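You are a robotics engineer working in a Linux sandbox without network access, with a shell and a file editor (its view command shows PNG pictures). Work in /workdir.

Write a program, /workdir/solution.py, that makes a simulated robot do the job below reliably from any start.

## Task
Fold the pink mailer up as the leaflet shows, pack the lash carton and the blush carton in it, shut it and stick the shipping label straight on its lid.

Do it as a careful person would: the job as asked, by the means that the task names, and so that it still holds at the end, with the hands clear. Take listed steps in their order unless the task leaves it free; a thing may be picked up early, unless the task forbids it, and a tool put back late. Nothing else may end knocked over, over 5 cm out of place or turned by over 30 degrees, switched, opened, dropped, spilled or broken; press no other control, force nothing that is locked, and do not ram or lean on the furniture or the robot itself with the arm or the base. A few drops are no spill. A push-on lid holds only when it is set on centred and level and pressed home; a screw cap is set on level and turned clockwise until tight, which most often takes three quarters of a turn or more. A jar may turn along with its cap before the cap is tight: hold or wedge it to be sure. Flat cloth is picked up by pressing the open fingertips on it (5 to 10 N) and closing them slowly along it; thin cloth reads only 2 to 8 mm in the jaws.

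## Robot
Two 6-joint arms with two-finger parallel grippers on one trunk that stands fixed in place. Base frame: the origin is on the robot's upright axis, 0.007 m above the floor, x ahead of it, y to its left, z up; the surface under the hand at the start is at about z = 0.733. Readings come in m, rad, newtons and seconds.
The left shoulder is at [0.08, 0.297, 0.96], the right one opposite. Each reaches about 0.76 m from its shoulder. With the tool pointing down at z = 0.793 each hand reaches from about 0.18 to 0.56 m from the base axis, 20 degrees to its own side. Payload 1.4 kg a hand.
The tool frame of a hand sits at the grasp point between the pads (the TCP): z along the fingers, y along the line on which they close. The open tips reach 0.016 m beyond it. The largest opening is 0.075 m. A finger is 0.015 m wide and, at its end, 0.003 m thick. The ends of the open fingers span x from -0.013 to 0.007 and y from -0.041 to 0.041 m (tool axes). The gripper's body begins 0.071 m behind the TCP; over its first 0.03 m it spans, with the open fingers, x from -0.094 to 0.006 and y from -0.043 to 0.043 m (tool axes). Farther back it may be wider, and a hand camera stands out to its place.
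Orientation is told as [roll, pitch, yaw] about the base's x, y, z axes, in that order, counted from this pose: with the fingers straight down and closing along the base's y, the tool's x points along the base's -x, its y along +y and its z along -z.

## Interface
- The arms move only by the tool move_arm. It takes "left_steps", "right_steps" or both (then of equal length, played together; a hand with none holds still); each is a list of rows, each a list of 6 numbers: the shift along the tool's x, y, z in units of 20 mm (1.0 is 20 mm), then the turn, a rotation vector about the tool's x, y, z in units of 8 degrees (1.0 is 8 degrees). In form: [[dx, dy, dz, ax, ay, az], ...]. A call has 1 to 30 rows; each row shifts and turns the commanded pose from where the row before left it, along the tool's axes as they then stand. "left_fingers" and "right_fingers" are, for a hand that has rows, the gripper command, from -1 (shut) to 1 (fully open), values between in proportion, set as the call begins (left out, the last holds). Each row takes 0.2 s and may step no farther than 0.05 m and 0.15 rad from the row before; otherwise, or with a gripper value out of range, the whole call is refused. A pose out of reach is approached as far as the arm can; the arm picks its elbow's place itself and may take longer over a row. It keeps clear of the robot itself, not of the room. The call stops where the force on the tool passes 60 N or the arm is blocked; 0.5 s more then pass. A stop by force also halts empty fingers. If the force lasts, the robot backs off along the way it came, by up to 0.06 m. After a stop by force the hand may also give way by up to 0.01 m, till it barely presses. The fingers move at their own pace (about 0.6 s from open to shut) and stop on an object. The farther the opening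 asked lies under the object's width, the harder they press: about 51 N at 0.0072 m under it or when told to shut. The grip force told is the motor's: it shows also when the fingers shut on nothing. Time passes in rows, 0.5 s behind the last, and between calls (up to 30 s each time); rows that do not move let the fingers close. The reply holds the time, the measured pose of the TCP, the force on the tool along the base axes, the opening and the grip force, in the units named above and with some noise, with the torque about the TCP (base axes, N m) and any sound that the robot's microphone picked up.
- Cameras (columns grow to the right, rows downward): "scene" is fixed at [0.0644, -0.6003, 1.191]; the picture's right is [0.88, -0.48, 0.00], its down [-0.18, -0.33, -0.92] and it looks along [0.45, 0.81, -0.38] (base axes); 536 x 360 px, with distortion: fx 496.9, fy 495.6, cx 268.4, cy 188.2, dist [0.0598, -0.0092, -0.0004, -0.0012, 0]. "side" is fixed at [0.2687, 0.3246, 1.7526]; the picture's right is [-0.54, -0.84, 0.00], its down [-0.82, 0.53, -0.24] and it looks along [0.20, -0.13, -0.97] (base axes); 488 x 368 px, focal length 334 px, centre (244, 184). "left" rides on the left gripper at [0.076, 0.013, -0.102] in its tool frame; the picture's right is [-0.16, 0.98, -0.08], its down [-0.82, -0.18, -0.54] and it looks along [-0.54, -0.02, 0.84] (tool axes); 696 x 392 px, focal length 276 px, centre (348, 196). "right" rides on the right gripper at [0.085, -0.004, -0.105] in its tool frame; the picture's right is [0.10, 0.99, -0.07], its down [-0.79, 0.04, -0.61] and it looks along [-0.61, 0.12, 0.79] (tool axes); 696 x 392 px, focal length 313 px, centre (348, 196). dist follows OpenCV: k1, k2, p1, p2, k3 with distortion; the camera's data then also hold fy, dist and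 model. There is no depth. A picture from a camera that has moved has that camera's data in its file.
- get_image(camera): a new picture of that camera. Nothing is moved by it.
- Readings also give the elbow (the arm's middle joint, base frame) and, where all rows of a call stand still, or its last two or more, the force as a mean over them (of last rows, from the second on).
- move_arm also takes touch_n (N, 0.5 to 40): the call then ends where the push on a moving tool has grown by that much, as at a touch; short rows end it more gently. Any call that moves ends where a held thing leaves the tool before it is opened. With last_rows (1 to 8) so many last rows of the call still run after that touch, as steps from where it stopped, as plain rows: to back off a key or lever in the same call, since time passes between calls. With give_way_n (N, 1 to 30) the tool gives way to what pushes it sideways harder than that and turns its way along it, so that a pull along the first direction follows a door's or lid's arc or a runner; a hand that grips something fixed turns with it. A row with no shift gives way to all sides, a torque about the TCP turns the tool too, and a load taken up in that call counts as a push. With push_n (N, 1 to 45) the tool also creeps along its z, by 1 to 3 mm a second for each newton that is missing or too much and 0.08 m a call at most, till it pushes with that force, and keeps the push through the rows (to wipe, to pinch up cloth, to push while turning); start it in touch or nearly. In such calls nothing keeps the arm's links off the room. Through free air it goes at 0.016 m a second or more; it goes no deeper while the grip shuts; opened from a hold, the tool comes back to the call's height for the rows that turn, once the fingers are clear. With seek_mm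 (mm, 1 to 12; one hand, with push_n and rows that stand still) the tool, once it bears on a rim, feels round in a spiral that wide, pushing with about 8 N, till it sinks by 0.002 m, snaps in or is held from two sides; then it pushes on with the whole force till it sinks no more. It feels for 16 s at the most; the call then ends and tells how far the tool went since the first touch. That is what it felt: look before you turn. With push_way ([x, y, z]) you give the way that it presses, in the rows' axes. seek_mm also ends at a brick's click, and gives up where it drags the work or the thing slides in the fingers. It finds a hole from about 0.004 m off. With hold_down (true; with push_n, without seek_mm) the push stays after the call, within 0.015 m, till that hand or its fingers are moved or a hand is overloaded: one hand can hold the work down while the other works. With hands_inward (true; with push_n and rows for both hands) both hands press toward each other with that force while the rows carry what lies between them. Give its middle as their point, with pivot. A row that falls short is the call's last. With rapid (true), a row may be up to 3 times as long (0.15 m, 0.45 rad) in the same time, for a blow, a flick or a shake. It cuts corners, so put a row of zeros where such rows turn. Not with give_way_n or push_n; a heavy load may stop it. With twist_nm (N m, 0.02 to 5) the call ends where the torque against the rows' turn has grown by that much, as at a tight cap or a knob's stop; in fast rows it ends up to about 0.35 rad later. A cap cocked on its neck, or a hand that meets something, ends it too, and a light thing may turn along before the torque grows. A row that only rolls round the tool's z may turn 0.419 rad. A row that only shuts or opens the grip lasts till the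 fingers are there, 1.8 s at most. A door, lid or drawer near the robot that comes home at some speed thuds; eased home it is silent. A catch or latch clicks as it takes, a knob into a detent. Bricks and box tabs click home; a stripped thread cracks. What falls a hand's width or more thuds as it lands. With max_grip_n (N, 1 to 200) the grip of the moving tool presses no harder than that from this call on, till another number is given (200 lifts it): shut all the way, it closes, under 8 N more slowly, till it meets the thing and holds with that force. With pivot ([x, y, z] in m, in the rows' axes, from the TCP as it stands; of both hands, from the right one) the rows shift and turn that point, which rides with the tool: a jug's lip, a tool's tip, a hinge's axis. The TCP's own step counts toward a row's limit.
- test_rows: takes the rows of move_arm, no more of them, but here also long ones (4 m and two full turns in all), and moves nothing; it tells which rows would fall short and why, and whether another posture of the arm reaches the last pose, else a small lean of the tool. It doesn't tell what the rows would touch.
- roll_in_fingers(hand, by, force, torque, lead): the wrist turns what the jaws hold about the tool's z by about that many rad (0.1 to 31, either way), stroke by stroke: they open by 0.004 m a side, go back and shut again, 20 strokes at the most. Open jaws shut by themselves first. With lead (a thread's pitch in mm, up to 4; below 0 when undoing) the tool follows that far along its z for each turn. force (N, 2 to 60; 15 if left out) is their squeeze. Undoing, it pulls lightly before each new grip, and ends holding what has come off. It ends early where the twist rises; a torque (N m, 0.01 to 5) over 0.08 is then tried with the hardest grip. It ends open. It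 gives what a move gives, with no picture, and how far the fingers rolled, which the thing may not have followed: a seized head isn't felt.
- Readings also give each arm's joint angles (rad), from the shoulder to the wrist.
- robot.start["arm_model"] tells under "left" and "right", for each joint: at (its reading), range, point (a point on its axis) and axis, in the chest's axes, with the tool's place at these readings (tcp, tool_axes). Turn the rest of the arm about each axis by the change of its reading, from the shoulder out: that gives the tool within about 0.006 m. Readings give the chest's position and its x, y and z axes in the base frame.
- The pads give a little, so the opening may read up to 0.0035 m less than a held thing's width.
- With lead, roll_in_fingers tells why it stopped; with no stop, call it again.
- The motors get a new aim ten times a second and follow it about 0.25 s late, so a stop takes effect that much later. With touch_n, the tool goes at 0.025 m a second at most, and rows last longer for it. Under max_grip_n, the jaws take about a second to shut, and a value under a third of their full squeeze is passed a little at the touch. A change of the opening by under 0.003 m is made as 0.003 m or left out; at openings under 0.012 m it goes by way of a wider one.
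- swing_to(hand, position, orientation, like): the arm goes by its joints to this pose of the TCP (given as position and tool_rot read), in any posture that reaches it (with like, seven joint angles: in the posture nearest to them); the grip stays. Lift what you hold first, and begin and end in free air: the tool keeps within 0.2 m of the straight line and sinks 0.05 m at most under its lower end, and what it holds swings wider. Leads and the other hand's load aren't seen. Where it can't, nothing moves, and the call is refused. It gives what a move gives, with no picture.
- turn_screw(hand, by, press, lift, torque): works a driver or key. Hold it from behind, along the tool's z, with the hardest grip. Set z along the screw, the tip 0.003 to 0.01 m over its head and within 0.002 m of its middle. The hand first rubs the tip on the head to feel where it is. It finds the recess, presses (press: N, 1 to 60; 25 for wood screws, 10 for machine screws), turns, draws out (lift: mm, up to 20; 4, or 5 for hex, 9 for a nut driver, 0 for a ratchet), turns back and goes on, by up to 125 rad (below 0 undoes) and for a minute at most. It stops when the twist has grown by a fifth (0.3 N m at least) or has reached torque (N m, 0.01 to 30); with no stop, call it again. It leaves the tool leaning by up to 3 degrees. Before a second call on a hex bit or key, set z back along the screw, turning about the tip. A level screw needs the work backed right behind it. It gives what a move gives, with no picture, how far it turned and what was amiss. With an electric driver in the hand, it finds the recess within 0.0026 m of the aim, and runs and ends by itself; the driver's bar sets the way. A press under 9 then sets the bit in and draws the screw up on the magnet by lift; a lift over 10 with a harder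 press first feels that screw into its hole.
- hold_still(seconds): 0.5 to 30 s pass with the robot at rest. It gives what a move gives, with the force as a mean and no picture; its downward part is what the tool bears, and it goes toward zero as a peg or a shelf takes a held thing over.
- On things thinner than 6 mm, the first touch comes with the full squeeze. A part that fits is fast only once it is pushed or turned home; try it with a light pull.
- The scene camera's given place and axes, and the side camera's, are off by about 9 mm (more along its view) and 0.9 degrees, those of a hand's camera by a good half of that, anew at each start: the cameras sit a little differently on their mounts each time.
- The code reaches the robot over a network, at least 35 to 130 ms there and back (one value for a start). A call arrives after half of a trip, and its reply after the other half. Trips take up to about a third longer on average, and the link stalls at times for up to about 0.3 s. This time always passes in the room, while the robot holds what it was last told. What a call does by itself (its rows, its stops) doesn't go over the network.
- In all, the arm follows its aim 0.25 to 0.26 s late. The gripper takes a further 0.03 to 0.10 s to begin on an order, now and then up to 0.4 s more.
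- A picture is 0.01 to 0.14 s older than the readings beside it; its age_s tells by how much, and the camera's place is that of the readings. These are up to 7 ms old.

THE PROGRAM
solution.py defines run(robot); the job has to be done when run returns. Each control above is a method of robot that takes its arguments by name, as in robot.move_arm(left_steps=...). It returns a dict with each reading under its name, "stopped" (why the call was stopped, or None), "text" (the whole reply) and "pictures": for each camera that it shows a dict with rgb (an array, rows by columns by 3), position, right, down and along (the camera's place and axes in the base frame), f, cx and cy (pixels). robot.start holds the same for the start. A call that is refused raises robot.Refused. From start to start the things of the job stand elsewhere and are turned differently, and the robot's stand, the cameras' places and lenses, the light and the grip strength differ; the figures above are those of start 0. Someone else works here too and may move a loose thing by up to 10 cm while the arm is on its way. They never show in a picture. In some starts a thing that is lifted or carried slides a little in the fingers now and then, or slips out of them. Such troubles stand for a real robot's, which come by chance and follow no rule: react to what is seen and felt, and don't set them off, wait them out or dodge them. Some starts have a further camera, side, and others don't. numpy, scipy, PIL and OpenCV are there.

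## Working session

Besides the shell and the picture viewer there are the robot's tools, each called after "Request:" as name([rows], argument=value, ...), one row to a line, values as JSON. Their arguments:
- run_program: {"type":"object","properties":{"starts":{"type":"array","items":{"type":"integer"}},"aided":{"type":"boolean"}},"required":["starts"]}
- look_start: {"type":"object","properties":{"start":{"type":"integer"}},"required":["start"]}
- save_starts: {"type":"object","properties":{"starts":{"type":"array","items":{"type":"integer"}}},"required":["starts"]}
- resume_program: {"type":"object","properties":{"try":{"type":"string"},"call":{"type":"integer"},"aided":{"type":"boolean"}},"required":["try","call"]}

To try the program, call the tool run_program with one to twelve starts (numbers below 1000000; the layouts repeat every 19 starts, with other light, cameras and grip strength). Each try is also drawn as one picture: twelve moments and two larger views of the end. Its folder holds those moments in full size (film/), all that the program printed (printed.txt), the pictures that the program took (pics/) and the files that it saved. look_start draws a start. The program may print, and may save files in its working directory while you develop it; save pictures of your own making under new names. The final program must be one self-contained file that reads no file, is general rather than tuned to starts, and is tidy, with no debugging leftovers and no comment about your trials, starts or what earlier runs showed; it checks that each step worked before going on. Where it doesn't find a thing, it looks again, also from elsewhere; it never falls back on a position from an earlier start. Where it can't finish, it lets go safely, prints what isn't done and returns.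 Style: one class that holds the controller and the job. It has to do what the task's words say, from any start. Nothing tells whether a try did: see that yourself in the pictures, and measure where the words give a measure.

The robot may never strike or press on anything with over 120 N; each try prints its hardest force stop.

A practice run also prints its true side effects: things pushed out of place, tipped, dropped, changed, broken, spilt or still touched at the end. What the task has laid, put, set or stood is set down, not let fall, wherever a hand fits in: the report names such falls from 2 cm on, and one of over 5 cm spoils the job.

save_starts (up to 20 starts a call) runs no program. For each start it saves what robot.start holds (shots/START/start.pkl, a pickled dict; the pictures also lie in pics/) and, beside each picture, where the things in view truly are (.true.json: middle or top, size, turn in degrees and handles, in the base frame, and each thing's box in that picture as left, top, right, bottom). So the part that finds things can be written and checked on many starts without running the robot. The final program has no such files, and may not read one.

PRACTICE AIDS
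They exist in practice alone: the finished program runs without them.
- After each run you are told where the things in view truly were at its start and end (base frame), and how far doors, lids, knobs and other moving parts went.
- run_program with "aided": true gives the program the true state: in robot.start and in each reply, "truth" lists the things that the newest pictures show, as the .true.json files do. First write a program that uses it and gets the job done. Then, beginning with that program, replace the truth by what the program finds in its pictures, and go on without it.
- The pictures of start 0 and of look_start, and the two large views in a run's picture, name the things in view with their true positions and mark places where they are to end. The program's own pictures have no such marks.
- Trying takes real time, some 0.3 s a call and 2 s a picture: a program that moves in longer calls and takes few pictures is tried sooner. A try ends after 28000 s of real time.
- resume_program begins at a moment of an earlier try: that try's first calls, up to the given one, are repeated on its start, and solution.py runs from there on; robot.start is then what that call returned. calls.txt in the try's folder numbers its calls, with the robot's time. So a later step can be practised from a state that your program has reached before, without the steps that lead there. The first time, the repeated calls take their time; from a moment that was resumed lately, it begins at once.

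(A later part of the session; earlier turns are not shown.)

```bash
cd /workdir && sed -n 1,93p src/c_track.py; grep -n "def label_on_lid" -A22 src/*.py | cut -d- -f3- | head -5; for r in runs/13[4-9]*; do [ -f $r/out.txt ] && echo $(basename $r) $(grep -E "\] (turn |shut|held|dabbed)|\] off r" $r/out.txt | tail -5 | sed -E 's/^\[[0-9. ]+\] (\w+).* l=([0-9]+).*tf=([0-9]+).*/\1 \2,\3/' | cut -c1-16); done
```

```text
    # ---------------------------------------------------------------- following the mailer as it is folded

    def evidence(self, view):
        """Adds to a view where it shows pink card (1) or clearly none (-1), and its edges as doubled directions."""
        red, blue, light = self.hues(view)
        (table, card), arms = self.colours[view["name"]], np.zeros(view["rgb"].shape[:2], np.uint8)
        usual = (card - table) @ [2, -2.5, 0.5]
        pink = np.minimum(4 * (2 * red + 0.5 * blue) / usual - 2.4, view["rgb"][..., 0] / 12 - 3.5).clip(-1, 1)
        for hand in set(SIDE) - {view["name"]}:
            balls = arm_balls(arm_frames(hand, self.read_joints(hand)))
            for pixel, depth, radius in zip(*project(view, balls[:, :3]), balls[:, 3]):
                if depth > 60:
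                    cv2.circle(arms, np.int32(pixel).tolist(), int(view["f"] * radius / depth), 1, -1)
        dark = cv2.morphologyEx(np.uint8((light < -0.7) & (pink < 0)), cv2.MORPH_OPEN, np.ones((7, 7), np.uint8))
        other = (arms | dark).astype(bool) & (pink < 0)
        for name in CARTONS:
            other |= self.carton_pixels(view, name)[0]
        pixel = np.linalg.norm((view["eye"] - self.box)[:3, 3]) / view["f"]
        colour = log_colour(view["rgb"])
        slope = cv2.Sobel(colour, -1, 1, 0) + 1j * cv2.Sobel(colour, -1, 0, 1)
        lit = 1 - cv2.dilate(dark, np.ones((7, 7), np.uint8))
        edges = (slope**2).sum(2) / ((np.abs(slope)**2).sum(2) + 0.1) * lit
        edges = cv2.GaussianBlur(np.float32(np.dstack([edges.real, edges.imag])), (0, 0), 2 / pixel)
        pink = cv2.resize(np.float32(pink * ~other), None, fx=0.5, fy=0.5, interpolation=cv2.INTER_AREA)
        return dict(view, pink=pink, edges=edges, pixel=min(pixel, 1.3))

    def agreement(self, views, box, angles):
        """The pink and the other area that the mailer would cover in the views, and the length of its edges seen."""
        frames = box @ np.array(list(folded(angles).values()))
        corners, points, ahead = (np.einsum("nij,nj->ni", frames[index, :3], places) for index, places in MODEL)
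        sums = np.zeros(3)
        for view in views:
            cover = np.zeros_like(view["pink"])
            for polygon in np.int32(8 * project(view, corners)[0].clip(-9e3, 9e3) - 4).reshape(-1, 8, 2):
                cv2.fillConvexPoly(cover, polygon, 1, shift=4)
            covered = view["pink"][cover > 0] * (2 * view["pixel"])**2
            sums[:2] += covered.clip(0).sum(), -covered.clip(None, 0).sum()
            pixels, depth = project(view, points)
            shown = in_view(view, pixels, depth)
            eye = np.einsum("pji,pj->pi", frames[:, :3, :3], view["eye"][:3, 3] - frames[:, :3, 3])[:, None]
            rays = (points[shown] - view["eye"][:3, 3]) @ frames[:, :3, :3]
            share = (CARD / 2 - eye[..., 2]) / (rays[..., 2] + 1e-9)
            x, y = (np.abs(eye[..., i] + share * rays[..., i] - EXTENTS[:, i, None]) < EXTENTS[:, i + 2, None]
                    for i in (0, 1))
            shown[shown] = ~(x & y & (share > 0) & (share < 0.99)).any(0)
            if shown.any():
                steps = (project(view, ahead[shown])[0] - pixels[shown]) @ [1, 1j]
                found = sample(view["edges"], pixels[shown][None])[0] @ [1, -1j]
                sums[2] -= (found * steps**2 / (np.abs(steps) + 1e-6)).real.sum() * view["pixel"]
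        return sums

    def fit_mailer(self, views, names, widely=False):
        """Fits the mailer's pose and the named creases to the views; gives the share of it that they contradict."""
        start = self.box
        guess = np.r_[0, 0, 0, [self.angles[name] for name in names]]
        ranges = [range(-120, 121, 30)] * 2 + [range(-180, 181, 30)] + [
            range(*SWING.get(name.split()[-1], (0, 101)), 4) for name in names]

        def unpack(x):
            angles = {**self.angles, **dict(zip(names, x[3:]))}
            angles.update({side + " top": angles[side + " inner"] for side in SIDE})
            return start @ level_pose(x[0], x[1], 0, x[2] / 120), angles

        def cost(x):
            pink, other, length = self.agreement(views, *unpack(x))
            return (other - pink) / 16 - length + 0.5 * np.abs(x - guess)[3:].clip(0, 30).sum()

        def scan(x, indices, stride=1):
            grid = list(product(*(ranges[index][::stride] for index in indices)))
            trials = np.tile(x, (len(grid) + 1, 1))
            trials[1:, indices] = grid
            return min(trials, key=cost)

        def polish(x, count, step):
            simplex = x[:count] + step * np.r_[np.zeros((1, count)), np.eye(count)]
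            fit = minimize(lambda part: cost(np.r_[part, x[count:]]), x[:count], method="Nelder-Mead",
                           options=dict(initial_simplex=simplex, xatol=0.7, fatol=3, maxfev=30 * count))
            return np.r_[fit.x, x[count:]]

        x = polish(polish(scan(guess, [0, 1, 2]) if widely else guess, 3, 25), 3, -6)
        for pair in (("left outer", "left inner"), ("right outer", "right inner"), ("back", "lid"), ("lid", "tuck")):
            if set(pair) <= set(names):
                x = scan(x, [3 + names.index(name) for name in pair], 3)
        for step in (4, -4, 2):
            for index in range(3, len(x)):
                x = scan(x, [index])
            x = polish(x, len(x), step)
        self.box, angles = unpack(x)
        self.angles.update(angles)
        pink, other, _ = self.agreement(views, self.box, angles)
        return (other + 500) / (pink + other + 1)

src/g_label.py:97:    def label_on_lid(self):
        """Whether the left camera sees the label lying straight in the middle of the lid."""
        views = self.look_from(left=self.on_top("left", 25, 0, 70))
        label = self.trace_label(views, self.box @ pose((0, 0, LID_TOP)), hidden=-np.inf); cartons(self); dprint('on lid', label is not None and ((invert(self.box) @ label)[:2, 3], wrap(yaw_of(label) - yaw_of(self.box)) / DEG))
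        self.go("left", [self.stand_by("left")], speed=220)
135_start1007 off 79,98 held 79,98 off 79,98 held 79,98 off 79,98
135_start1008 [508 728.0] off shut 91,88 held 91,88 off 91,88 dabbed 91,88
135_start1012 [611 853.2] off shut 91,88 held 91,88 off 91,88 dabbed 91,88
135_start1013 [513 721.6] off shut 92,88 held 92,88 off 92,88 [596 853.6] dabb
135_start1014 [483 687.0] off shut 87,92 held 92,88 off 91,88 dabbed 91,88
135_start1015 [532 795.9] off shut 92,88 held 92,88 off 92,88 [607 918.4] dabb
135_start1018 [203 293.4] off [458 650.2] off [463 667.0] off [473 682.3] off shut 43,62
135_start1020 [576 825.2] off shut 87,92 held 92,88 off 92,88 dabbed 91,88
135_start1022 [514 754.8] off shut 91,88 held 92,88 off 91,88 [585 871.1] dabb
135_start1023 [503 702.4] off shut 92,88 held 92,88 off 92,88 dabbed 92,88
135_start1024 [491 660.9] off shut 46,67 shut 47,66 shut 60,104 shut 48,68
135_start1026 [514 706.5] off shut 78,98 held 91,88 off 91,88 dabbed 91,88
136_start1007 [459 688.1] off turn 82,120 shut 90,89 held 92,88 off 92,88
136_start1008 turn 88,121 shut 92,88 held 92,88 off 92,88 dabbed 91,88
136_start1009 turn 79,124 shut 91,88 held 91,88 off 91,88 dabbed 91,88
136_start1012 turn 83,122 shut 91,88 held 91,88 off 91,88 dabbed 91,88
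136_start1013 turn 76,124 shut 91,88 held 91,88 off 91,88 [618 890.7] dabb
136_start1014 turn 87,121 shut 92,88 held 91,88 off 91,88 [564 810.1] dabb
136_start1018 turn 84,122 shut 92,88 held 92,88 off 91,88 dabbed 91,88
136_start1020 turn 87,120 shut 90,89 held 91,88 off 91,88 dabbed 91,88
136_start1022 turn 87,126 shut 84,95 held 91,88 off 91,88 dabbed 91,88
136_start1024 turn 84,122 shut 87,93 held 91,88 off 91,88 dabbed 91,88
136_start1025 turn 85,123 shut 92,88 held 91,88 off 91,88 dabbed 91,88
136_start1026 turn 86,122 shut 84,95 held 91,88 off 91,88 dabbed 91,88
138_start1027 turn 87,127 shut 92,88 held 92,88 off 92,88 dabbed 91,88
138_start1032 turn 87,124 shut 85,93 held 91,88 off 91,88 [624 855.7] dabb
138_start1035 turn 83,119 shut 81,96 held 91,88 off 91,88 dabbed 92,88
138_start1036 turn 82,121 shut 84,95 held 91,88 off 91,88 dabbed 91,88
138_start1039 turn 88,126 shut 87,93 held 91,88 off 91,88 dabbed 91,88
138_start1040 turn 86,118 shut 92,88 held 92,88 off 91,88 dabbed 92,88
139_start1007 turn 80,127 shut 91,88 held 92,88 off 91,88 dabbed 91,88
139_start1013 turn 82,127 shut 91,88 held 91,88 off 91,88 [620 869.6] dabb
139_start1027 turn 85,129 shut 92,88 held 92,88 off 92,88 dabbed 91,88
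139_start1032 turn 88,129 shut 92,88 held 92,88 off 92,88 [636 877.0] dabb
139_start1035 turn 80,128 shut 92,88 held 92,88 off 91,88 dabbed 92,88
139_start1036 turn 78,126 shut 81,98 held 91,88 off 88,92 dabbed 86,93
139_start1040 turn 86,128 shut 92,88 held 92,88 off 92,88 dabbed 91,88
139_start1041 turn 80,128 shut 82,97 held 91,88 off 91,89 dabbed 90,89
139_start1042 turn 76,128 shut 91,88 held 91,88 off 91,88 dabbed 91,88
139_start1043 turn 79,127 shut 91,88 held 91,88 off 91,88 dabbed 91,88
139_start1044 [475 666.3] off [480 682.7] off [490 698.4] off turn 79,129 shut 45,70
139_start1045 turn 79,129 shut 91,88 held 91,88 off 91,88 dabbed 91,88
```

```bash
cd /workdir && sed -n 20,125p rep.py | cut -c1-330; cat sw3case.py
```

```text
        return P
    P=[prism(c,0,2.7)]
    if 'inner' in name: s=np.sign(c[0][0]); P+=[box(s*229,s*232.6,y*19,y*39,0,2.7) for y in(-1,1)]
    return P
def layout(n):
    T={}
    for f in glob.glob(f'/workdir/shots/{n}/pics/*.true.json'):
        d=json.load(open(f))
        for t in (d if isinstance(d,list) else d['things']): T[t['name']]=t
    l=T['shipping label']; y=(l['yaw']+90)*D
    T['label feeder']=dict(centre=np.array(l['centre'])+[.04*np.cos(y),.04*np.sin(y),-.0375],size=[.12,.118,.075],yaw=l['yaw'])
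    return T
def draw(polys,eye,at,size=(520,400),f=700):
    """polys: (vertices, colour, simplices)"""
    R=S.aimed(np.array(at,float)-eye,np.cross(np.array(at,float)-eye,(1e-3,0,1))); W,H=size; im=np.full((H,W,3),225,np.uint8); Z=np.zeros((H,W),np.float32); I=np.zeros((H,W),np.int16)
    for k,(V,col) in enumerate(polys):
        L=(V-eye)@R; hull=ConvexHull(L)
        if L[:,2].min()<20: continue
        P=L[:,:2]/L[:,2:]*f+[W/2,H/2]
        for tri,e in zip(hull.simplices,hull.equations):
            if e[3]<=1e-6: continue
            p=P[tri]; x0,y0=np.maximum(p.min(0).astype(int)-1,0); x1,y1=np.minimum(p.max(0).astype(int)+2,[W,H])
            if x1<=x0 or y1<=y0: continue
            m=np.zeros((y1-y0,x1-x0),np.uint8); cv2.fillConvexPoly(m,np.int32((p-[x0,y0])*16),1,shift=4)
            yy,xx=np.ogrid[y0:y1,x0:x1]; z=np.minimum(-(e[0]*(xx-W/2)/f+e[1]*(yy-H/2)/f+e[2])/e[3],1/L[tri,2].min()); m=(m>0)&(z>Z[y0:y1,x0:x1])
            Z[y0:y1,x0:x1][m]=z[m]; I[y0:y1,x0:x1][m]=k+1; im[y0:y1,x0:x1][m]=np.array(col)*(.65+.35*(e[:3]@[-.4,-.6,-.69]))
    e=(I!=np.roll(I,1,0))|(I!=np.roll(I,1,1)); im[e]=im[e]*.55
    return im
def colour(n): return (200,130,90) if n.startswith('L.') else (90,170,110) if n.startswith('R.') else (120,120,120) if 'feeder' in n else (40,140,250) if 'carton' in n else (120,200,250) if 'ear' in n or 'wing' in n else (190,160,250)
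VIEWS=dict(f=(0,-650,420),l=(-700,-60,260),r=(700,-60,260),b=(60,750,300),t=(0,-30,850),bl=(-450,450,450),fl=(-420,-480,400),F=(0,-750,60),L=(-750,0,60),R=(750,0,60),B=(0,750,60))
def views(polys,B,which,zoom=1,at=(0,20,60)): return np.hstack([draw(polys,S.carry(B,VIEWS[w]),S.carry(B,at),(440,360),750*zoom) for w in which.split()])
class Rep:
    class Refused(Exception): pass
    def __init__(s,n=9,mu=.9,muf=.5,jf=1.2,mut=.32,muc=.45,crease=.65,seed=0,err=0.,x=None,y=None,yaw=None,**k):
        s.soft=k.get("soft",.1); T=s.T=layout(int(n)); m=T['pink mailer']; s.z=z=m['foot_top_z'][0]; meshes=[]; s.verts=[]; s.rng=np.random.default_rng(int(seed))
        if x is not None: m['centre']=[x/1e3,y/1e3,0]; m['yaw']=yaw
        if k.get('clear'):
            for i,nm in enumerate(('lash carton','blush carton','label feeder')[:4-int(k['clear'])]): T[nm]['centre']=[*[(.38,.54),(.5,.54),(1.2,0)][i],T[nm]['centre'][2]]; i<2 and T[nm].update(yaw=0)
        def g(name,V,cls,extra=''):
            meshes.append(f'<mesh name="m{len(meshes)}" vertex="{v(np.array(V)/1e3)}"/>'); s.verts.append((f'{name}#{len(meshes)}',np.array(V,float)))
            if name[1]=='.': extra='contype="2" conaffinity="5"' if name[0]=='L' else 'contype="4" conaffinity="3"'
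            return f'<geom name="{name}#{len(meshes)}" type="mesh" mesh="m{len(meshes)-1}" class="{cls}" {extra}/>'
        def panel(name,origin):
            par,way,cr,c=S.PANELS[name]; h=np.array([way[0]*cr,way[1]*cr,1.35]) if par else np.zeros(3)
            head=f'<body name="{name}" pos="{v((h-origin)/1e3)}"><joint name="{name}" axis="{way[1]} {-way[0]} 0" range="-0.9 {k.get('tl',152)*D if name=='tuck' else 2.95 if 'wing' in name else 2.65 if name in ('front','back') or 'ear' in name else 2.443}" damping="0.004" armature="2e-5" frictionloss="0.004" solreflimit="0.004 1
            return head+''.join(g(name,P-h,'card') for P in parts(name))+''.join(panel(k_,h) for k_ in S.PANELS if S.PANELS[k_][0]==name)+'</body>'
        W=panel('floor',0); act=''; eq=''
        for h,sg in S.SIDE.items():
            H=h[0].upper()+'.'; p=np.array([60,300*sg,960.])
            for i in range(6):
                W+=f'<body pos="{v(p/1e3)}" gravcomp="1"><inertial pos="{v(S.LINKS[i]/2e3)}" mass="{[.2,1.4,1,.45,.4,.7][i]}" diaginertia=".001 .001 .001"/><joint name="{h}{i}" axis="{v(np.eye(3)[S.AXES[i]])}" armature="{[.03,.002][i>2]}" damping="{[5.5,5.5,5,.75,.75,.6][i]}" frictionloss="{jf*[.25,.4,.3,.04,.04,.04][i]}"/>'+''.
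                act+=f'<position joint="{h}{i}" kp="{S.STIFFNESS[i]/1e3/(1+S.GIVE[i])}"/>'
            W+=f'<body name="{h}" pos="{v(p/1e3)}" xyaxes="-1 0 0 0 1 0">'+''.join(g(H+a,V,'arm') for a,V in ARM[6])
            for q in(-1,1):
                W+=f'<body name="{h}f{q}" gravcomp="1"><inertial pos="0 0 -.03" mass=".07" diaginertia="3e-5 3e-5 3e-5"/><joint name="{h}f{q}" type="slide" axis="0 {q} 0" range="0 .0375" damping="300" armature="1" solreflimit="0.004 1"/>'+''.join(g(H+['tip','fing','fin','fin','fin','pad'][i],V,['arm','pad'][i==5]) for i,V in enu
                act+=f'<position joint="{h}f{q}" kp="14000" forcerange="-51 51"/>'
            eq+=f'<equality><joint joint1="{h}f1" joint2="{h}f-1" solref="0.004 1"/></equality><contact><exclude body1="{h}f1" body2="{h}f-1"/></contact>'
            W+='</body>'*7; eq+='<equality>'+''.join(f'<weld name="{h}>{k}" body1="{h}" body2="{k}" active="false" solref="0.004 1" solimp="0.995 0.999 0.001" torquescale="0.05"/>' for k in S.PANELS)+'</equality>'
        for nm in('lash carton','blush carton','label feeder'):
            t=T[nm]; a=np.array(t['size'])*500
            W+=f'<body name="{nm}" pos="{v(t["centre"])}" euler="0 0 {t["yaw"]*D}">'+('<freejoint/>' if 'carton' in nm else '')+g(nm,box(-a[0],a[0],-a[1],a[1],-a[2],a[2]),'card','density="400"')+'</body>'
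        X=f'''<mujoco><compiler angle="radian"/><option timestep="0.002" integrator="implicitfast" cone="elliptic" impratio="10" iterations="60" tolerance="1e-9"><flag multiccd="enable"/></option><default><geom solref="0.004 1" solimp="0.98 0.998 0.0005"/>
        <default class="card"><geom density="170" friction="{muc}"/></default><default class="arm"><geom mass="0" friction="{muf}" priority="2"/></default><default class="pad"><geom mass="0" friction="{mu} 0.03 0.01" condim="4" priority="3"/></default></default>
        <asset>{"".join(meshes)}</asset><worldbody><geom name="table#" type="plane" size="2 2 1" pos="0 0 {z}" friction="{mut}" priority="1"/>{W}</worldbody><actuator>{act}</actuator>{eq}</mujoco>'''
        s.m=m=mujoco.MjModel.from_xml_string(X); s.d=d=mujoco.MjData(m); s.names=[k for k in S.PANELS if k!='floor']
        s.j=np.array([m.joint(k).id for k in s.names]); s.q=m.jnt_qposadr[s.j]; s.peak=np.full(len(s.j),13*D); s.relax=np.zeros(len(s.j)); s.rest=np.zeros(len(s.j))
        s.My=crease*np.array([{'front':190,'back':190,'lid':140,'tuck':135,'ear':58,'outer':114,'top':107,'inner':107,'wing':80}[k.split()[-1]] for k in s.names])*.00172
        s.aim={h:S.pose((300,200*sg,z*1e3+200),S.DOWN) for h,sg in S.SIDE.items()}; s.grip={h:75. for h in S.SIDE}; s.cmd={}
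        s.qa={h:m.joint(h+'0').qposadr[0] for h in S.SIDE}; s.touch={}; s.film=[]
        for i,h in enumerate(S.SIDE):
            s.cmd[h]=S.arm_joints(h,s.aim[h])[0]; d.qpos[s.qa[h]:][:8]=d.ctrl[8*i:8*i+8]=np.r_[s.cmd[h],.0375,.0375]
        s.gn=[m.geom(i).name.split('#')[0] for i in range(m.ngeom)]; s.play(.2); s.start=s.reply(); s.start['time']=0
        s.start['pictures']=pickle.load(open(f'/workdir/shots/{int(n)}/start.pkl','rb'))['pictures']
    KEYS=('peak','relax','rest','aim','grip','cmd','neg'); neg=0; lift=0
    def state(s): return pickle.dumps((s.d.qpos,s.d.ctrl,s.d.time,s.m.actuator_forcerange,s.m.eq_data,s.d.eq_active,[getattr(s,k) for k in s.KEYS]))
    def load(s,b):
        s.d.qpos[:],s.d.ctrl[:],s.d.time,s.m.actuator_forcerange[:],s.m.eq_data[:],s.d.eq_active[:],r=pickle.loads(b); s.__dict__.update(zip(s.KEYS,r)); s.play(.02)
    def play(s,t,to=None):
        m,d=s.m,s.d; n=int(round(t/.02)); a=dict(s.cmd); f=np.zeros(6)
        for k in range(n):
            for i,h in enumerate(S.SIDE):
                if to and h in to: s.cmd[h]=a[h]+(to[h]-a[h])*(k+1)/n
                d.ctrl[8*i:8*i+6]+=(s.cmd[h]-d.ctrl[8*i:8*i+6])*.2; d.ctrl[8*i+6:8*i+8]+=np.clip((s.grip[h] if s.grip[h]>.01 else -5)/2e3-d.ctrl[8*i+6],-.00125,.00125)
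            q=d.qpos[s.q]; s.peak=np.maximum(s.peak,q); s.relax+=(q>s.peak-.1)*(q>1)*(1-s.relax)*.02/4
            if q[1]>139.5*D and s.relax[1]>.8 and s.peak[1]<160*D: s.peak[1]=165*D; s.neg=s.neg+np.array([-.7*('back ear' in k) for k in s.names])
            s.neg=np.maximum(np.minimum(s.neg,(q+13*D)*.6),np.minimum(0,(q-16*D)*.6)); pk=np.maximum(s.peak,13*D-s.neg/.6); s.rest=(s.peak-13*D)*(.47+.09*s.relax)+s.neg; m.dof_frictionloss[m.jnt_dofadr[s.j]]=.13*s.My; m.dof_solimp[m.jnt_dofadr[s.j],:2]=.999; m.dof_solref[m.jnt_dofadr[s.j],0]=.004; m.qpos_spring[s.q]=s.rest; m.jn
            for h in S.SIDE:
                a1,a2=s.names.index(h+' top'),s.names.index(h+' inner'); H=h[0].upper()
                if q[a1]+q[a2]>165*D and min(q[:2])>78*D and 5+max([0]+[v for k_,v in s.touch.items() if k_.startswith((H+'.fin',H+'.tip',H+'.sli')) and k_.endswith((h+' inner',h+' top'))])>13: s.relax[a1]=s.relax[a2]=9
            if all(s.relax[s.names.index(h+' top')]>2 for h in S.SIDE): s.relax[:2]=9
            lk=s.relax>2; m.qpos_spring[s.q[lk]]=90*D; m.jnt_stiffness[s.j[lk]]=3; s.relax[lk]=9; m.jnt_stiffness[s.j[:2][lk[:2]]]=10
            mujoco.mj_step(m,d,10); s.lift=max(s.lift,np.degrees(np.arccos(min(1,d.body('floor').xmat[8]))))
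            if k%5==4 or k==0:
                pads={}
                for i in range(d.ncon):
                    a1,b1=sorted(s.gn[x] for x in d.contact.geom[i])
                    if a1[1]=='.':
                        mujoco.mj_contactForce(m,d,i,f); key=a1+'>'+b1; h='left' if a1[0]=='L' else 'right'
                        if a1[2:]=='pad' and b1 in S.PANELS and f[0]>1: pads.setdefault((h,b1),set()).add(max(d.contact.geom[i]))
                        if not(b1 in S.PANELS and d.eq_active[m.equality(f'{h}>{b1}').id]): s.touch[key]=max(s.touch.get(key,0),f[0])
                for h in S.SIDE:
                    for p in S.PANELS:
                        e=m.equality(f'{h}>{p}').id
                        if s.grip[h]>.01: d.eq_active[e]=0
                        elif len(pads.get((h,p),()))==2 and not d.eq_active[e] and d.actuator_force[8*(h=='right')+6]<-24 and d.qpos[s.qa[h]+6]<.0016:
                            G=S.invert(s.frame(h))@s.frame(p); m.eq_data[e,:10]=np.r_[0,0,0,G[:3,3]/1e3,np.roll(S.Rotation.from_matrix(G[:3,:3]).as_quat(),1)]; d.eq_active[e]=1
import numpy as np
def case(i):
    r=np.random.default_rng(1000+i); muf=r.uniform(.6,1.15)
    c=dict(n=9,nokeep=1,fails=1,seed=i,noise=.8,err=2.5,muf=round(muf,2),mu=round(max(muf,r.uniform(.9,1.6)),2),muc=round(r.uniform(.4,.8),2),mut=round(r.uniform(.25,.9),2),crease=round(r.uniform(.6,1.25),2))
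    if i%4==3: c.update(muf=round(r.uniform(.35,.6),2),mu=round(r.uniform(.6,.9),2),mut=round(r.uniform(.2,.5),2),muc=round(r.uniform(.3,.5),2))
    return c
```

```bash
cd /workdir && cat > sw3case.py <<'E'
import numpy as np
def case(i):
    r=np.random.default_rng(1000+i); muf=r.uniform(.6,1.15); U=lambda a,b:round(r.uniform(a,b),2)
    c=dict(n=9,nokeep=1,fails=1,seed=i,noise=.8,err=2.5,muf=round(muf,2),mu=round(max(muf,r.uniform(.9,1.6)),2),muc=U(.4,.8),mut=U(.25,.9),crease=U(.6,1.25))
    if i<100:
        if i%4==3: c.update(muf=U(.35,.6),mu=U(.6,.9),mut=U(.2,.5),muc=U(.3,.5))
        return c
    c.update(crease=U(.5,1.),off=U(2,8),sag=U(0,6))
    if i%3==0: c.update(muf=U(.5,1.),mu=U(1.7,2.6),mut=U(.15,.35),muc=U(.25,.5))
    if i%3==1: c.update(muf=U(.18,.35),mu=U(.6,1.6),mut=U(.25,.9),muc=U(.25,.5))
    if i%3==2: c.update(muf=U(.4,1.),mu=U(1.2,2.2),mut=U(.2,.9),muc=U(.25,.7))
    return c
E
python3 - <<'E'
import re
t=open('sw3.py').read()
a=t.index('def case(i):'); b=t.index('class Stop')
t=t[:a]+'from sw3case import case\n'+t[b:]
t=t.replace("return i,c,b.getvalue()+err,","return i,c,b.getvalue()+err+f' PEAK{R.peak[R.names.index(\"tuck\")]/S.DEG:.0f}',")
t=t.replace("'BENT' in t))","'BENT' in t,int(t.split('PEAK')[1])))").replace("bent {X[:,5].sum():.0f}'","bent {X[:,5].sum():.0f} peak {X[:,6].mean():.0f} max {X[:,6].max():.0f}'")
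open('sw3.py','w').write(t)
t=open('tk.py').read()
a,b=t.split('def D(self):')
b=b.replace("O('z1',52)","O('z1',52)-O('sag',0)").replace("O('z2',66)","O('z2',66)-O('sag',0)")
open('tk.py','w').write(a+'def D(self):'+b)
E
time python3 sw3.py D hk=1 N=30 i0=100 v=1 p2=52 w=40 y1=-44 z1=55 y2=-58 z2=67 fy3=2 l2=72 l3=74 pr3=8 zok=92
```

```text
100 BAD lift15 0.2 1.25 0.42 0.57 0.78 over -3,47 80 86,46 off 46,46 seen 46,46 deep 33,69 in3 40,66 turn 34,62 out 37,62 shut 37,62 
112 BAD lift15 0.2 0.81 0.27 0.72 0.81 over -3,47 80 83,46 off 44,46 seen 44,46 deep 31,69 in4 39,65 turn 35,57 out 38,57 shut 38,57 
115 BAD lift0 0.19 1.27 0.37 0.86 0.97 over -3,47 80 81,47 off 43,46 seen 42,46 deep 29,65 in3 40,60 turn 48,53 out 47,53 shut 39,54 
121 BAD lift1 0.19 1.4 0.34 0.87 0.91 over -3,47 80 84,46 off 44,46 seen 44,46 deep 33,66 in3 40,63 turn 48,53 out 48,53 shut 41,53 
123 OK  lift37 0.95 2.23 0.47 0.32 0.54 over -3,47 80 87,42 off 48,42 seen 48,42 deep 58,115 in8 78,108 turn 85,129 out 87,130 shut 91,89 
126 OK  lift82 0.87 2.37 0.28 0.33 0.56 over -3,47 80 87,41 off 48,40 seen 48,40 deep 56,115 in8 80,108 turn 92,129 out 90,131 shut 89,90 
                             ok 26/30 lift>5:4 >15:4 mean 5.5 | shift 20 max 56 yaw 4.7 max 25 ghost 0 max 0 bent 0 peak 128 max 133
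real	1m13.508s
user	2m23.398s
sys	0m0.353s
```

```bash
cd /workdir && sed -i 's/muf=U(.18,.35)/muf=U(.29,.42)/' sw3case.py && rm -f /tmp/hk_1_1??.pkl; cat > t111.py <<'E'
import sys,glob,pickle,re,numpy as np
import solution as S
first=1
for run in sum((sorted(glob.glob('runs/'+a+'*')) for a in sys.argv[1:]),[]):
    t=open(run+'/out.txt').read()
    N={int(m[1]):m[2] for m in re.finditer(r'\[(\d+) [\d.]+\] (hooked|in1\d+|in25|turn|out) l',t)}; print('--',run)
    L=pickle.load(open(run+'/log.pkl','rb')); f=sorted(glob.glob(run+'/state_*tuck.pkl'))
    j=S.MailerJob.__new__(S.MailerJob); j.__dict__.update(pickle.load(open(f[0],'rb'))[2])
    for name,k,r,st in L:
        if r.get('n') not in N or name!='move_arm': continue
        j.reading=r; j.__dict__.update(pickle.loads(st)); T={t['name']:t for t in r.get('truth') or []}; A=S.true_angles(T)
        w=T.get('pink mailer front wall'); b=T.get('pink mailer back wall')
        if first: print(w); first=0
        if not w: continue
        G=j.gauge; p=S.carry(G,np.array(w['pivot'])*1e3); c=S.carry(G,np.array(w['centre'])*1e3); x=G[:3,:3]@w['axis']; x*=np.sign(x@j.box[:3,0]); z=c-p; z=S.unit(z-x*(z@x)); W=S.pose(c-z*((c-p)@z),np.c_[x,np.cross(z,x),z])
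        Lf=S.invert(W)@j.tip('left'); o=j.opening('left')/2; y=Lf[:3,1]*np.sign(Lf[1,1])
        s=f"{N[r['n']]:7} horn{(Lf[:3,3]+o*y).round()} low{(Lf[:3,3]-o*y).round()} pitch {np.arctan2(Lf[1,2],-Lf[2,2])/S.DEG:.0f} l={A.get('lid',0):.0f} tf={A.get('tuck',0):.0f} fw={A['front']:.0f}"
        print(re.sub(r'\[ +','[',re.sub(r'\.? +',' ',s)).replace('.]',']'))
E
python3 t111.py 138_start103[56] 138_start1040 139_start103[56] 139_start104[14]
```

```text
-- runs/138_start1035
{'name': 'pink mailer front wall', 'centre': [0.396, 0.033, 0.772], 'moves': 'turns', 'axis': [-0.01, 1.0, 0.0], 'pivot': [0.397, 0.033, 0.74], 'now': 89.3, 'shut_open': [90.0, 0.0]}
hooked horn[21 11 39] low[24 -45 16] pitch 24 l=58 tf=114 fw=89
in17 horn[17 11 34] low[28 -45 15] pitch 25 l=85 tf=108 fw=86
turn horn[14 16 51] low[16 -25 7] pitch 48 l=83 tf=119 fw=86
out horn[17 13 54] low[16 -25 8] pitch 50 l=92 tf=110 fw=84
-- runs/138_start1036
hooked horn[24 9 36] low[26 -46 12] pitch 25 l=61 tf=114 fw=89
in17 horn[21 10 32] low[31 -46 13] pitch 24 l=85 tf=107 fw=86
turn horn[17 16 49] low[18 -25 7] pitch 47 l=82 tf=122 fw=86
out horn[19 12 54] low[16 -28 10] pitch 46 l=89 tf=112 fw=84
-- runs/138_start1040
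hooked horn[22 11 35] low[22 -44 11] pitch 24 l=58 tf=116 fw=90
in17 horn[20 10 33] low[23 -47 13] pitch 21 l=80 tf=108 fw=86
in25 horn[19 10 31] low[23 -48 15] pitch 16 l=92 tf=99 fw=84
turn horn[18 16 48] low[18 -27 6] pitch 44 l=86 tf=119 fw=84
out horn[22 13 55] low[18 -25 9] pitch 48 l=89 tf=110 fw=84
-- runs/139_start1035
hooked horn[21 11 37] low[24 -45 15] pitch 23 l=58 tf=114 fw=89
in18 horn[17 12 34] low[27 -42 12] pitch 26 l=72 tf=115 fw=88
turn horn[15 23 42] low[19 -5 13] pitch 49 l=79 tf=129 fw=87
out horn[15 15 55] low[16 -8 22] pitch 55 l=89 tf=113 fw=84
-- runs/139_start1036
hooked horn[26 9 36] low[28 -46 14] pitch 23 l=60 tf=115 fw=90
in110 horn[25 10 33] low[35 -45 12] pitch 26 l=74 tf=114 fw=87
turn horn[23 22 41] low[25 -7 13] pitch 46 l=78 tf=127 fw=85
out horn[22 -24 92] low[22 -50 62] pitch 50 l=82 tf=96 fw=89
-- runs/139_start1041
hooked horn[23 12 38] low[30 -42 14] pitch 28 l=58 tf=113 fw=89
in110 horn[20 14 31] low[30 -41 10] pitch 25 l=73 tf=114 fw=88
turn horn[17 24 43] low[22 -4 14] pitch 49 l=80 tf=128 fw=86
out horn[15 -11 93] low[17 -36 61] pitch 53 l=82 tf=96 fw=89
-- runs/139_start1044
hooked horn[19 7 44] low[19 -48 19] pitch 25 l=56 tf=112 fw=89
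in110 horn[17 9 36] low[25 -46 15] pitch 25 l=71 tf=114 fw=88
turn horn[15 19 43] low[19 -7 14] pitch 50 l=79 tf=129 fw=88
out horn[14 13 53] low[14 -10 21] pitch 55 l=89 tf=113 fw=84
```

```bash
cd /workdir && cat > t112.py <<'E'
import glob,pickle,numpy as np,solution as S
j=S.MailerJob.__new__(S.MailerJob); j.__dict__.update(pickle.load(open(glob.glob('runs/139_start1044/state_*tuck.pkl')[0],'rb'))[2])
np.set_printoptions(precision=2,suppress=True)
def C(h,tip):
    q=S.arm_joints(h,tip@S.pose(-S.TIP))[0]; fr=S.arm_frames(h,q)
    J=np.array([S.joint_torques(fr,tip[:3,3],j.box[:3,i],np.zeros(3)) for i in range(3)]); print(h,(q/S.DEG).round()); print(J/S.STIFFNESS@J.T)
C('left',j.horn(-47,40,24)[0]); C('left',j.horn(-44,55,52,width=40)[0]); C('left',j.horn(-44,55,65,width=50)[0])
C('right',j.near("right",(-42,0,85),S.slant(45,-10),(-1,0,0))[0])
print(S.LOW/S.DEG,S.HIGH/S.DEG)
E
python3 t112.py; sed -n 1,19p rep.py | cut -c1-400
```

```text
left [ -45.   30.   41. -109.   -5.  -48.]
[[7.07 1.05 3.9 ]
 [1.05 6.57 4.  ]
 [3.9  4.   4.89]]
left [ -52.   40.   52. -149.   14.  -59.]
[[ 6.71 -0.43  3.42]
 [-0.43  3.75  3.49]
 [ 3.42  3.49  6.79]]
left [ -55.   54.   52. -173.   22.  -68.]
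[[ 6.27 -1.02  2.69]
 [-1.02  2.69  2.57]
 [ 2.69  2.57  7.01]]
right [ 25.  47. -11. -49.  44.  58.]
[[ 4.92 -0.02 -2.32]
 [-0.02  7.71  1.54]
 [-2.32  1.54  4.44]]
[-147.82  -88.01  -88.01 -178.02  -88.01 -117.97] [147.82 117.97  84.97  -2.01  88.01 117.97]
"""my own rough physics model of arms + blank.  python3 rep.py [state-to-load] [key=value ...]"""
import sys,pickle,numpy as np,mujoco,cv2,importlib.util,traceback,json,glob,time,os
from scipy.spatial import ConvexHull
sp=importlib.util.spec_from_file_location('S',os.environ.get('SOL','/workdir/solution.py')); S=importlib.util.module_from_spec(sp); sp.loader.exec_module(S)
D=S.DEG; v=lambda a:' '.join('%.6g'%x for x in np.ravel(a))
def prism(c,z0,z1): c=np.array(c,float); return np.r_[np.c_[c,np.full(len(c),z0)],np.c_[c,np.full(len(c),z1)]]
def box(x0,x1,y0,y1,z0,z1): return prism([(x0,y0),(x1,y0),(x1,y1),(x0,y1)],z0,z1)
def rod(a,b,r,r2=None):
    a,b=np.array(a,float),np.array(b,float); R=S.aimed(b-a,(.3,.5,.8)); t=np.arange(8)*np.pi/4; c=np.c_[np.cos(t),np.sin(t)]@R[:,:2].T
    return np.r_[a+r*c,b+(r2 or r)*c]
SEC=[(16,-6,2),(-1,-14,5),(-21,-34,10.5),(-38,-58,18),(-56,-60,26)]
def finger(s): return [np.array([(x,s*y,z) for z,xb,t in SEC[i:i+2] for x in(xb,6.5) for y in(1,t)]) for i in range(4)]+[box(-95,-58,s*.5,s*12,-56,-42),np.array([(x,s*y,z) for z,xb,t in((15.5,-5.5,1.6),(-21,-20,7)) for x in(xb,6) for y in(0,t)])]
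ARM={6:[('slider',box(-94,6,-43,43,-80,-57)),('wrist',rod((-44,0,-80),(-44,0,-195),31)),('cam',box(76,108,-16,16,-131,-99)),('stalk',rod((-14,0,-108),(78,0,-113),6))],
     3:[('j5',rod((25,0,-74),(95,0,-74),33)),('j4',rod((0,-35,0),(0,35,0),31))],2:[('fore',rod((0,0,40),(225,0,60),42,33))],1:[('upper',rod((0,0,0),(0,0,264),35))]}
def parts(name):
    c=S.PANELS[name][3]
    if name=='floor':
        P=[box(-89,89,-56.5,56.5,0,2.7)]
        for s in(-1,1): P+=[box(s*94,s*98.2,-56.5,56.5,0,2.7)]
```

```bash
cd /workdir && cat mk.py b.sh dev/e30.py
```

```text
# mk.py run call : make a kept state for any call of a run
import sys,pickle,glob,numpy as np
run='runs/'+sys.argv[1]; n=int(sys.argv[2])
L=pickle.load(open(run+'/log.pkl','rb'))
fs=[f for f in sorted(glob.glob(run+'/state_*.pkl'),key=lambda f:int(f.split('state_')[1].split('_')[0])) if int(f.split('state_')[1].split('_')[0])<n]
first=open(run+'/out.txt').readline()
_,tag,d=pickle.load(open(fs[-1] if fs else first.split()[1],'rb'))
for name,k,r,st in L:
    if r.get('n',0)<=n and st:
        d.update({a:b for a,b in pickle.loads(st).items() if b is not None}); has='load' in pickle.loads(st)
        if 'left_position' in r: d['reading']={k:v for k,v in r.items() if k!='pictures'}
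if not has: d['load']={h:(g[1]*[[0,0,1],[1,1,0]] if g[1][0,2]<-12 else g[1]) for h,g in d['goal'].items()}
pickle.dump((n,sys.argv[3] if len(sys.argv)>3 else tag,d),open(f'{run}/state_{n}_mid.pkl','wb')); print(d['reading']['time'],d['load'])
#!/bin/bash
# b.sh K : dev build that runs K steps
cd /workdir; K=$1 ./build.sh dev/e30.py
CORNER={1:(257,559,4),2:(385,634,-12),3:(213,540,9),6:(375,487,-11),8:(197,513,14),12:(463,549,-15),17:(404,635,-11),18:(397,494,-10)}
def fake(j):
    rng=np.random.default_rng(int(j.robot.opt.get('seed',0))); nz=O('noise',0)
    def fc(self,n):
        F=true_pose(self,n+' carton'); F[2,3]=self.table; self.look_from(left=self.pointing('left',F[:3,3],95)); self.cartons[n]=F,np.array(self.robot.T[n+' carton']['size'][:2])*1e3; return self.cartons[n]
    def mc(self,view,n):
        F=true_pose(self,n+' carton'); F[2,3]=self.table+CARD; return F if self.in_tray(F) else None
    def fm(self,views,names,widely=False):
        self.look('scene'); self.box=gauge(self)@true_box(self.robot.T)@level_pose(*rng.normal(0,1.7*nz,2),0,rng.normal(0,1.3*nz)*DEG); self.box[2,3]=self.table; A=true_angles(self.robot.T)
        if max(abs(A[k]-self.angles[k]) for k in self.loose_creases() if k not in names or k=='tuck')>40: names=self.loose_creases()
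        self.angles.update({k:A[k]+rng.normal(0,3*nz) for k in names})
        for h in SIDE:
            if h+' inner' in names: self.angles[h+' top']=self.angles[h+' inner']=(A[h+' top']+A[h+' inner'])/2
        return 0.
    M=MailerJob; M.find_carton=fc; M.carton_in_tray=mc; M.fit_mailer=fm; M.evidence=lambda s,v:v; M.find_label=lambda s:s.look_from(right=s.pointing('right',s.label[:3,3],80))
    j.colours={}
    if j.corner is None:
        j.label=true_pose(j,'shipping label'); j.middle=np.clip(j.box[1,3],-100,100); x,y,a=CORNER.get(int(j.robot.opt.get('n',9)),(200,680,0)); j.corner=level_pose(x,y,j.table,a*DEG)
        for n in CARTONS: F=true_pose(j,n+' carton'); F[2,3]=j.table; j.cartons[n]=F,np.array(j.robot.T[n+' carton']['size'][:2])*1e3
        j.plan_places()
TAGS='cal placed walls rside lside packed wing1 tuck shut label'.split()
def experiment(j,tag):
    if j.robot.rep: fake(j); tag=tag or 'cal'
    todo=list(zip(TAGS,j.stages().items()))[:9 if j.robot.rep else 10]
    for t,(name,f) in todo[TAGS.index(tag)+1 if tag else 0:][:int(j.robot.opt.get('k',K))]:
        if not j.attempt(name,f): return dprint('FAILED',t)
        if 'pink mailer' in j.robot.T: gauge(j)
        keep(j,t)
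    dprint('DONE',t)
LOWB=[]
```

```bash
cd /workdir && cat build.sh; python3 mk.py 139_start1044 519; python3 mk.py 139_start1035 506; cat > dev/tklib.py <<'E'
def wv(j,tag):
    T=j.robot.fresh; w=T.get('pink mailer front wall'); A=true_angles(T)
    if not w: return dprint(tag,'no wall')
    G=j.gauge; p=carry(G,np.array(w['pivot'])*1e3); c=carry(G,np.array(w['centre'])*1e3); x=G[:3,:3]@w['axis']; x*=np.sign(x@j.box[:3,0]); z=c-p; z=unit(z-x*(z@x)); W=pose(c-z*((c-p)@z),np.c_[x,np.cross(z,x),z])
    Lf=invert(W)@j.tip('left'); o=j.opening('left')/2; y=Lf[:3,1]*np.sign(Lf[1,1]); B=invert(j.box)@W; lag=lambda h:(j.box[:3,:3].T@j.lag(h)).round()+0
    s=f"{tag:7} horn{(Lf[:3,3]+o*y).round()} low{(Lf[:3,3]-o*y).round()} p{np.arctan2(Lf[1,2],-Lf[2,2])/DEG:.0f} l={A.get('lid',0):.0f} tf={A.get('tuck',0):.0f} fw={A['front']:.0f} foot{(B[:3,3]-[0,-56.5,1.35]).round()+0} yaw{yaw_of(B)/DEG:.0f} lag{lag('left')} r{lag('right')}"
    s=re.sub(r'\[ +','[',re.sub(r'\.? +',' ',s)).replace('.]',']'); dprint(s)
def top(j,lid,up=0,press=0,draw=0,r=62,x=42):
    return j.near("right", carry(j.panel("lid", lid=lid), (-x, 119.4+r, 0)) + [0, 0, up], slant(45, -10), (-1, 0, 0), (0, -draw, -press))
def press_in(j,zok=92):
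    j.robot.get_image(camera='scene'); wv(j,'hooked')
    j.go("right", [j.behind(y=84), j.behind(-70, 80, 135), top(j,55, 35)], 0, speed=200)
    j.go("right", [top(j,58, 3)], speed=60)
    for lid in range(62, 82, 2):
        press = lid - 56
        j.go("right", [top(j,lid, 0, press, press * (76 - lid) / 30)], speed=60)
        if j.place_of("right")[2] < zok: break
    wv(j,f'in{press}')
E
cat dev/tklib.py > dev/e31.py; cat >> dev/e31.py <<'E'
def experiment(j,tag):
    press_in(j); flat = partial(j.horn, pitch=52, width=40)
    j.move(fingers={"left": 40}, speed=60, left=[flat(-44, 55)], right=[top(j,72, 0, 6)]); wv(j,'turn')
    for y,z in((-51,61),(-58,67),(-64,74),(-71,81),(-78,88),(-85,95),(-92,102),(-100,110)):
        j.move(speed=60, left=[flat(y,z)], right=[top(j,74, 0, 8, -2)]); wv(j,f'out{z}')
        if z in(81,95): j.robot.get_image(camera='left'); j.robot.get_image(camera='right'); j.robot.get_image(camera='scene')
E
K=1 ./build.sh dev/e31.py
```

```text
#!/bin/bash
# build.sh exp.py : dev build ; build.sh : final
cd /workdir
if [ -n "$1" ]; then cat src/[a-y]_*.py dev/devlib.py $@ > solution.py; echo "K=${K:-99}" >> solution.py; cat src/[a-y]_*.py dev/devlib.py > lib.py; else python3 strip.py > solution.py; fi
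python3 -m py_compile solution.py
732.9 {'left': array([[0., 0., 0.],
       [0., 0., 0.]]), 'right': array([[0., 0., 0.],
       [0., 0., 0.]])}
711.7 {'left': array([[0., 0., 0.],
       [0., 0., 0.]]), 'right': array([[0., 0., 0.],
       [0., 0., 0.]])}
```

Request:
resume_program(try="139_start1044", call=519, aided=true)

```text
start 1044: the program ran to its end; ended at 748 s after 21 calls; force stops 0; side effects: order box lid is still touched; picture: runs/140_start1044/film.png
truly, at the start (base frame, m): pink mailer middle [0.401, -0.124, 0.732], turned -99.0 degrees; lash carton middle [0.479, 0.153, 0.739], turned 37.0 degrees; pink mailer inside top [0.405, -0.125, 0.733], turned -99.0 degrees; blush carton middle [0.557, 0.27, 0.74], turned -18.0 degrees; shipping label middle [0.446, -0.536, 0.805], turned -91.0 degrees; pink mailer right front ear middle [0.296, -0.229, 0.732], turned to -0.0 degrees (shut 90.0, open 0.0); pink mailer right outer wall middle [0.38, -0.252, 0.732], turned to -0.0 degrees (shut 90.0, open 0.0); pink mailer right wall top middle [0.375, -0.287, 0.732], turned to 0.0 degrees (shut 90.0, open 0.0); pink mailer front wall middle [0.314, -0.11, 0.732], turned to 0.0 degrees (shut 90.0, open 0.0); pink mailer right inner wall middle [0.369, -0.321, 0.732], turned to 0.0 degrees (shut 90.0, open 0.0); pink mailer right back ear middle [0.467, -0.256, 0.732], turned to 0.0 degrees (shut 90.0, open 0.0); pink mailer back wall middle [0.488, -0.138, 0.732], turned to -0.0 degrees (shut 90.0, open 0.0); pink mailer left front ear middle [0.334, 0.008, 0.732], turned to -0.0 degrees (shut 90.0, open 0.0); pink mailer right lid wing middle [0.556, -0.26, 0.732], turned to 0.0 degrees (shut 90.0, open 0.0); pink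 mailer left outer wall middle [0.421, 0.004, 0.732], turned to -0.0 degrees (shut 90.0, open 0.0); pink mailer lid middle [0.573, -0.151, 0.732], turned to -0.0 degrees (shut 90.0, open 0.0)
truly, at the end (base frame, m): pink mailer middle [0.367, 0.029, 0.75], turned -93.0 degrees; lash carton middle [0.392, 0.003, 0.752], turned -93.0 degrees; pink mailer inside top [0.371, 0.029, 0.75], turned -93.0 degrees; blush carton middle [0.388, 0.079, 0.755], turned 179.0 degrees; shipping label middle [0.446, -0.536, 0.805], turned -91.0 degrees; pink mailer tuck flap middle [0.339, 0.03, 0.825], turned to 97.6 degrees (shut 90.0, open 0.0); pink mailer front wall middle [0.323, 0.031, 0.797], turned to 88.8 degrees (shut 90.0, open 0.0); pink mailer right lid wing middle [0.379, -0.059, 0.801], turned to 88.7 degrees (shut 90.0, open 0.0); pink mailer right wall top middle [0.382, -0.067, 0.809], turned to 88.5 degrees (shut 90.0, open 0.0); pink mailer right back ear middle [0.403, -0.068, 0.769], turned to 89.5 degrees (shut 90.0, open 0.0); pink mailer lid middle [0.397, 0.028, 0.821], turned to 77.4 degrees (shut 90.0, open 0.0); pink mailer back wall middle [0.432, 0.026, 0.761], turned to 87.9 degrees (shut 90.0, open 0.0); pink mailer right outer wall middle [0.372, -0.07, 0.78], turned to 89.5 degrees (shut 90.0, open 0.0); pink mailer right front ear middle [0.342, -0.065, 0.789], turned to 89.5 degrees (shut 90.0, open 0.0); pink mailer left front ear middle [0.351, 0.125, 0.789], turned to 89.5 degrees (shut 90.0, open 0.0); pink mailer left lid wing middle [0.388, 0.116, 0.801], turned to 89.0 degrees (shut 90.0, open 0.0)
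truly, parts that move: pink mailer right front ear turns from 90 (shut) to 0 (open) degrees: -0 at the start, -0 to 170 on the way, 89.5 at the end; pink mailer right outer wall turns from 90 (shut) to 0 (open) degrees: -0 at the start, -2.6 to 90.4 on the way, 89.5 at the end; pink mailer right wall top turns from 90 (shut) to 0 (open) degrees: 0 at the start, 0 to 98.4 on the way, 88.5 at the end; pink mailer front wall turns from 90 (shut) to 0 (open) degrees: 0 at the start, 0 to 122.8 on the way, 88.8 at the end; pink mailer right inner wall turns from 90 (shut) to 0 (open) degrees: 0 at the start, 0 to 105.5 on the way, 90.8 at the end; pink mailer right back ear turns from 90 (shut) to 0 (open) degrees: 0 at the start, -44.5 to 167.8 on the way, 89.5 at the end; pink mailer back wall turns from 90 (shut) to 0 (open) degrees: -0 at the start, -0 to 162.4 on the way, 87.9 at the end; pink mailer left front ear turns from 90 (shut) to 0 (open) degrees: -0 at the start, -0 to 160.1 on the way, 89.5 at the end
```

```bash
cd /workdir; cat runs/140_start1044/out.txt; ls runs/140_start1044/pics | grep png | tr '\n' ' '
```

```text
resumed /workdir/runs/139_start1044/state_519_mid.pkl
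hooked horn[19 7 44] low[19 -48 19] p24 l=56 tf=112 fw=89 foot[4 7 0] yaw0 lag[3 4 5] r[0 5 -1]
in10 horn[18 9 36] low[27 -46 15] p25 l=74 tf=114 fw=88 foot[0 2 0] yaw-9 lag[-1 -3 -1] r[1 -4 -1]
turn horn[15 20 43] low[19 -8 15] p49 l=80 tf=129 fw=88 foot[0 -4 0] yaw-9 lag[-3 -3 -9] r[-1 -9 -2]
out61 horn[15 13 49] low[18 -13 20] p51 l=82 tf=123 fw=87 foot[-2 -4 0] yaw-9 lag[-5 -1 -9] r[-1 -4 -1]
out67 horn[14 11 50] low[16 -17 22] p48 l=84 tf=115 fw=85 foot[-3 -8 0] yaw-7 lag[-8 -1 -14] r[-3 -5 -1]
out74 horn[14 11 51] low[15 -17 22] p47 l=85 tf=113 fw=84 foot[-5 -15 3] yaw-6 lag[-11 -2 -18] r[-7 -8 0]
out81 horn[14 12 52] low[15 -15 22] p48 l=87 tf=112 fw=84 foot[-5 -25 9] yaw-5 lag[-11 -2 -18] r[-8 -12 1]
out88 horn[14 12 53] low[14 -13 22] p51 l=89 tf=111 fw=84 foot[-6 -35 15] yaw-3 lag[-12 -1 -19] r[-10 -16 3]
out95 horn[14 13 53] low[14 -10 21] p55 l=89 tf=112 fw=84 foot[-8 -47 23] yaw-3 lag[-13 -2 -18] r[-12 -18 4]
out102 horn[14 13 55] low[14 -8 21] p58 l=89 tf=114 fw=84 foot[-8 -62 29] yaw-3 lag[-13 -6 -19] r[-6 -11 -2]
out110 horn[16 -0 64] low[17 -14 27] p70 l=80 tf=99 fw=88 foot[-7 -66 39] yaw-4 lag[-11 -3 -9] r[3 4 -9]
571_scene.png 582_left.png 583_right.png 584_scene.png 587_left.png 588_right.png 589_scene.png 
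```

```bash
cd /workdir && python3 - <<'E'
import cv2,numpy as np
I=[]
for n,c in(('582_left',(290,110,450,260)),('587_left',(290,110,450,260)),('584_scene',(130,110,260,232)),('589_scene',(130,110,260,232))):
    im=cv2.imread(f'runs/140_start1044/pics/{n}.png')[c[1]:c[3],c[0]:c[2]]; im=np.uint8(255*(im/255.)**.5); I.append(cv2.resize(im,(640,600),interpolation=cv2.INTER_CUBIC))
cv2.imwrite('v/a.png',np.vstack([np.hstack(I[:2]),np.hstack(I[2:])]))
E
```

```text
(no output)
```

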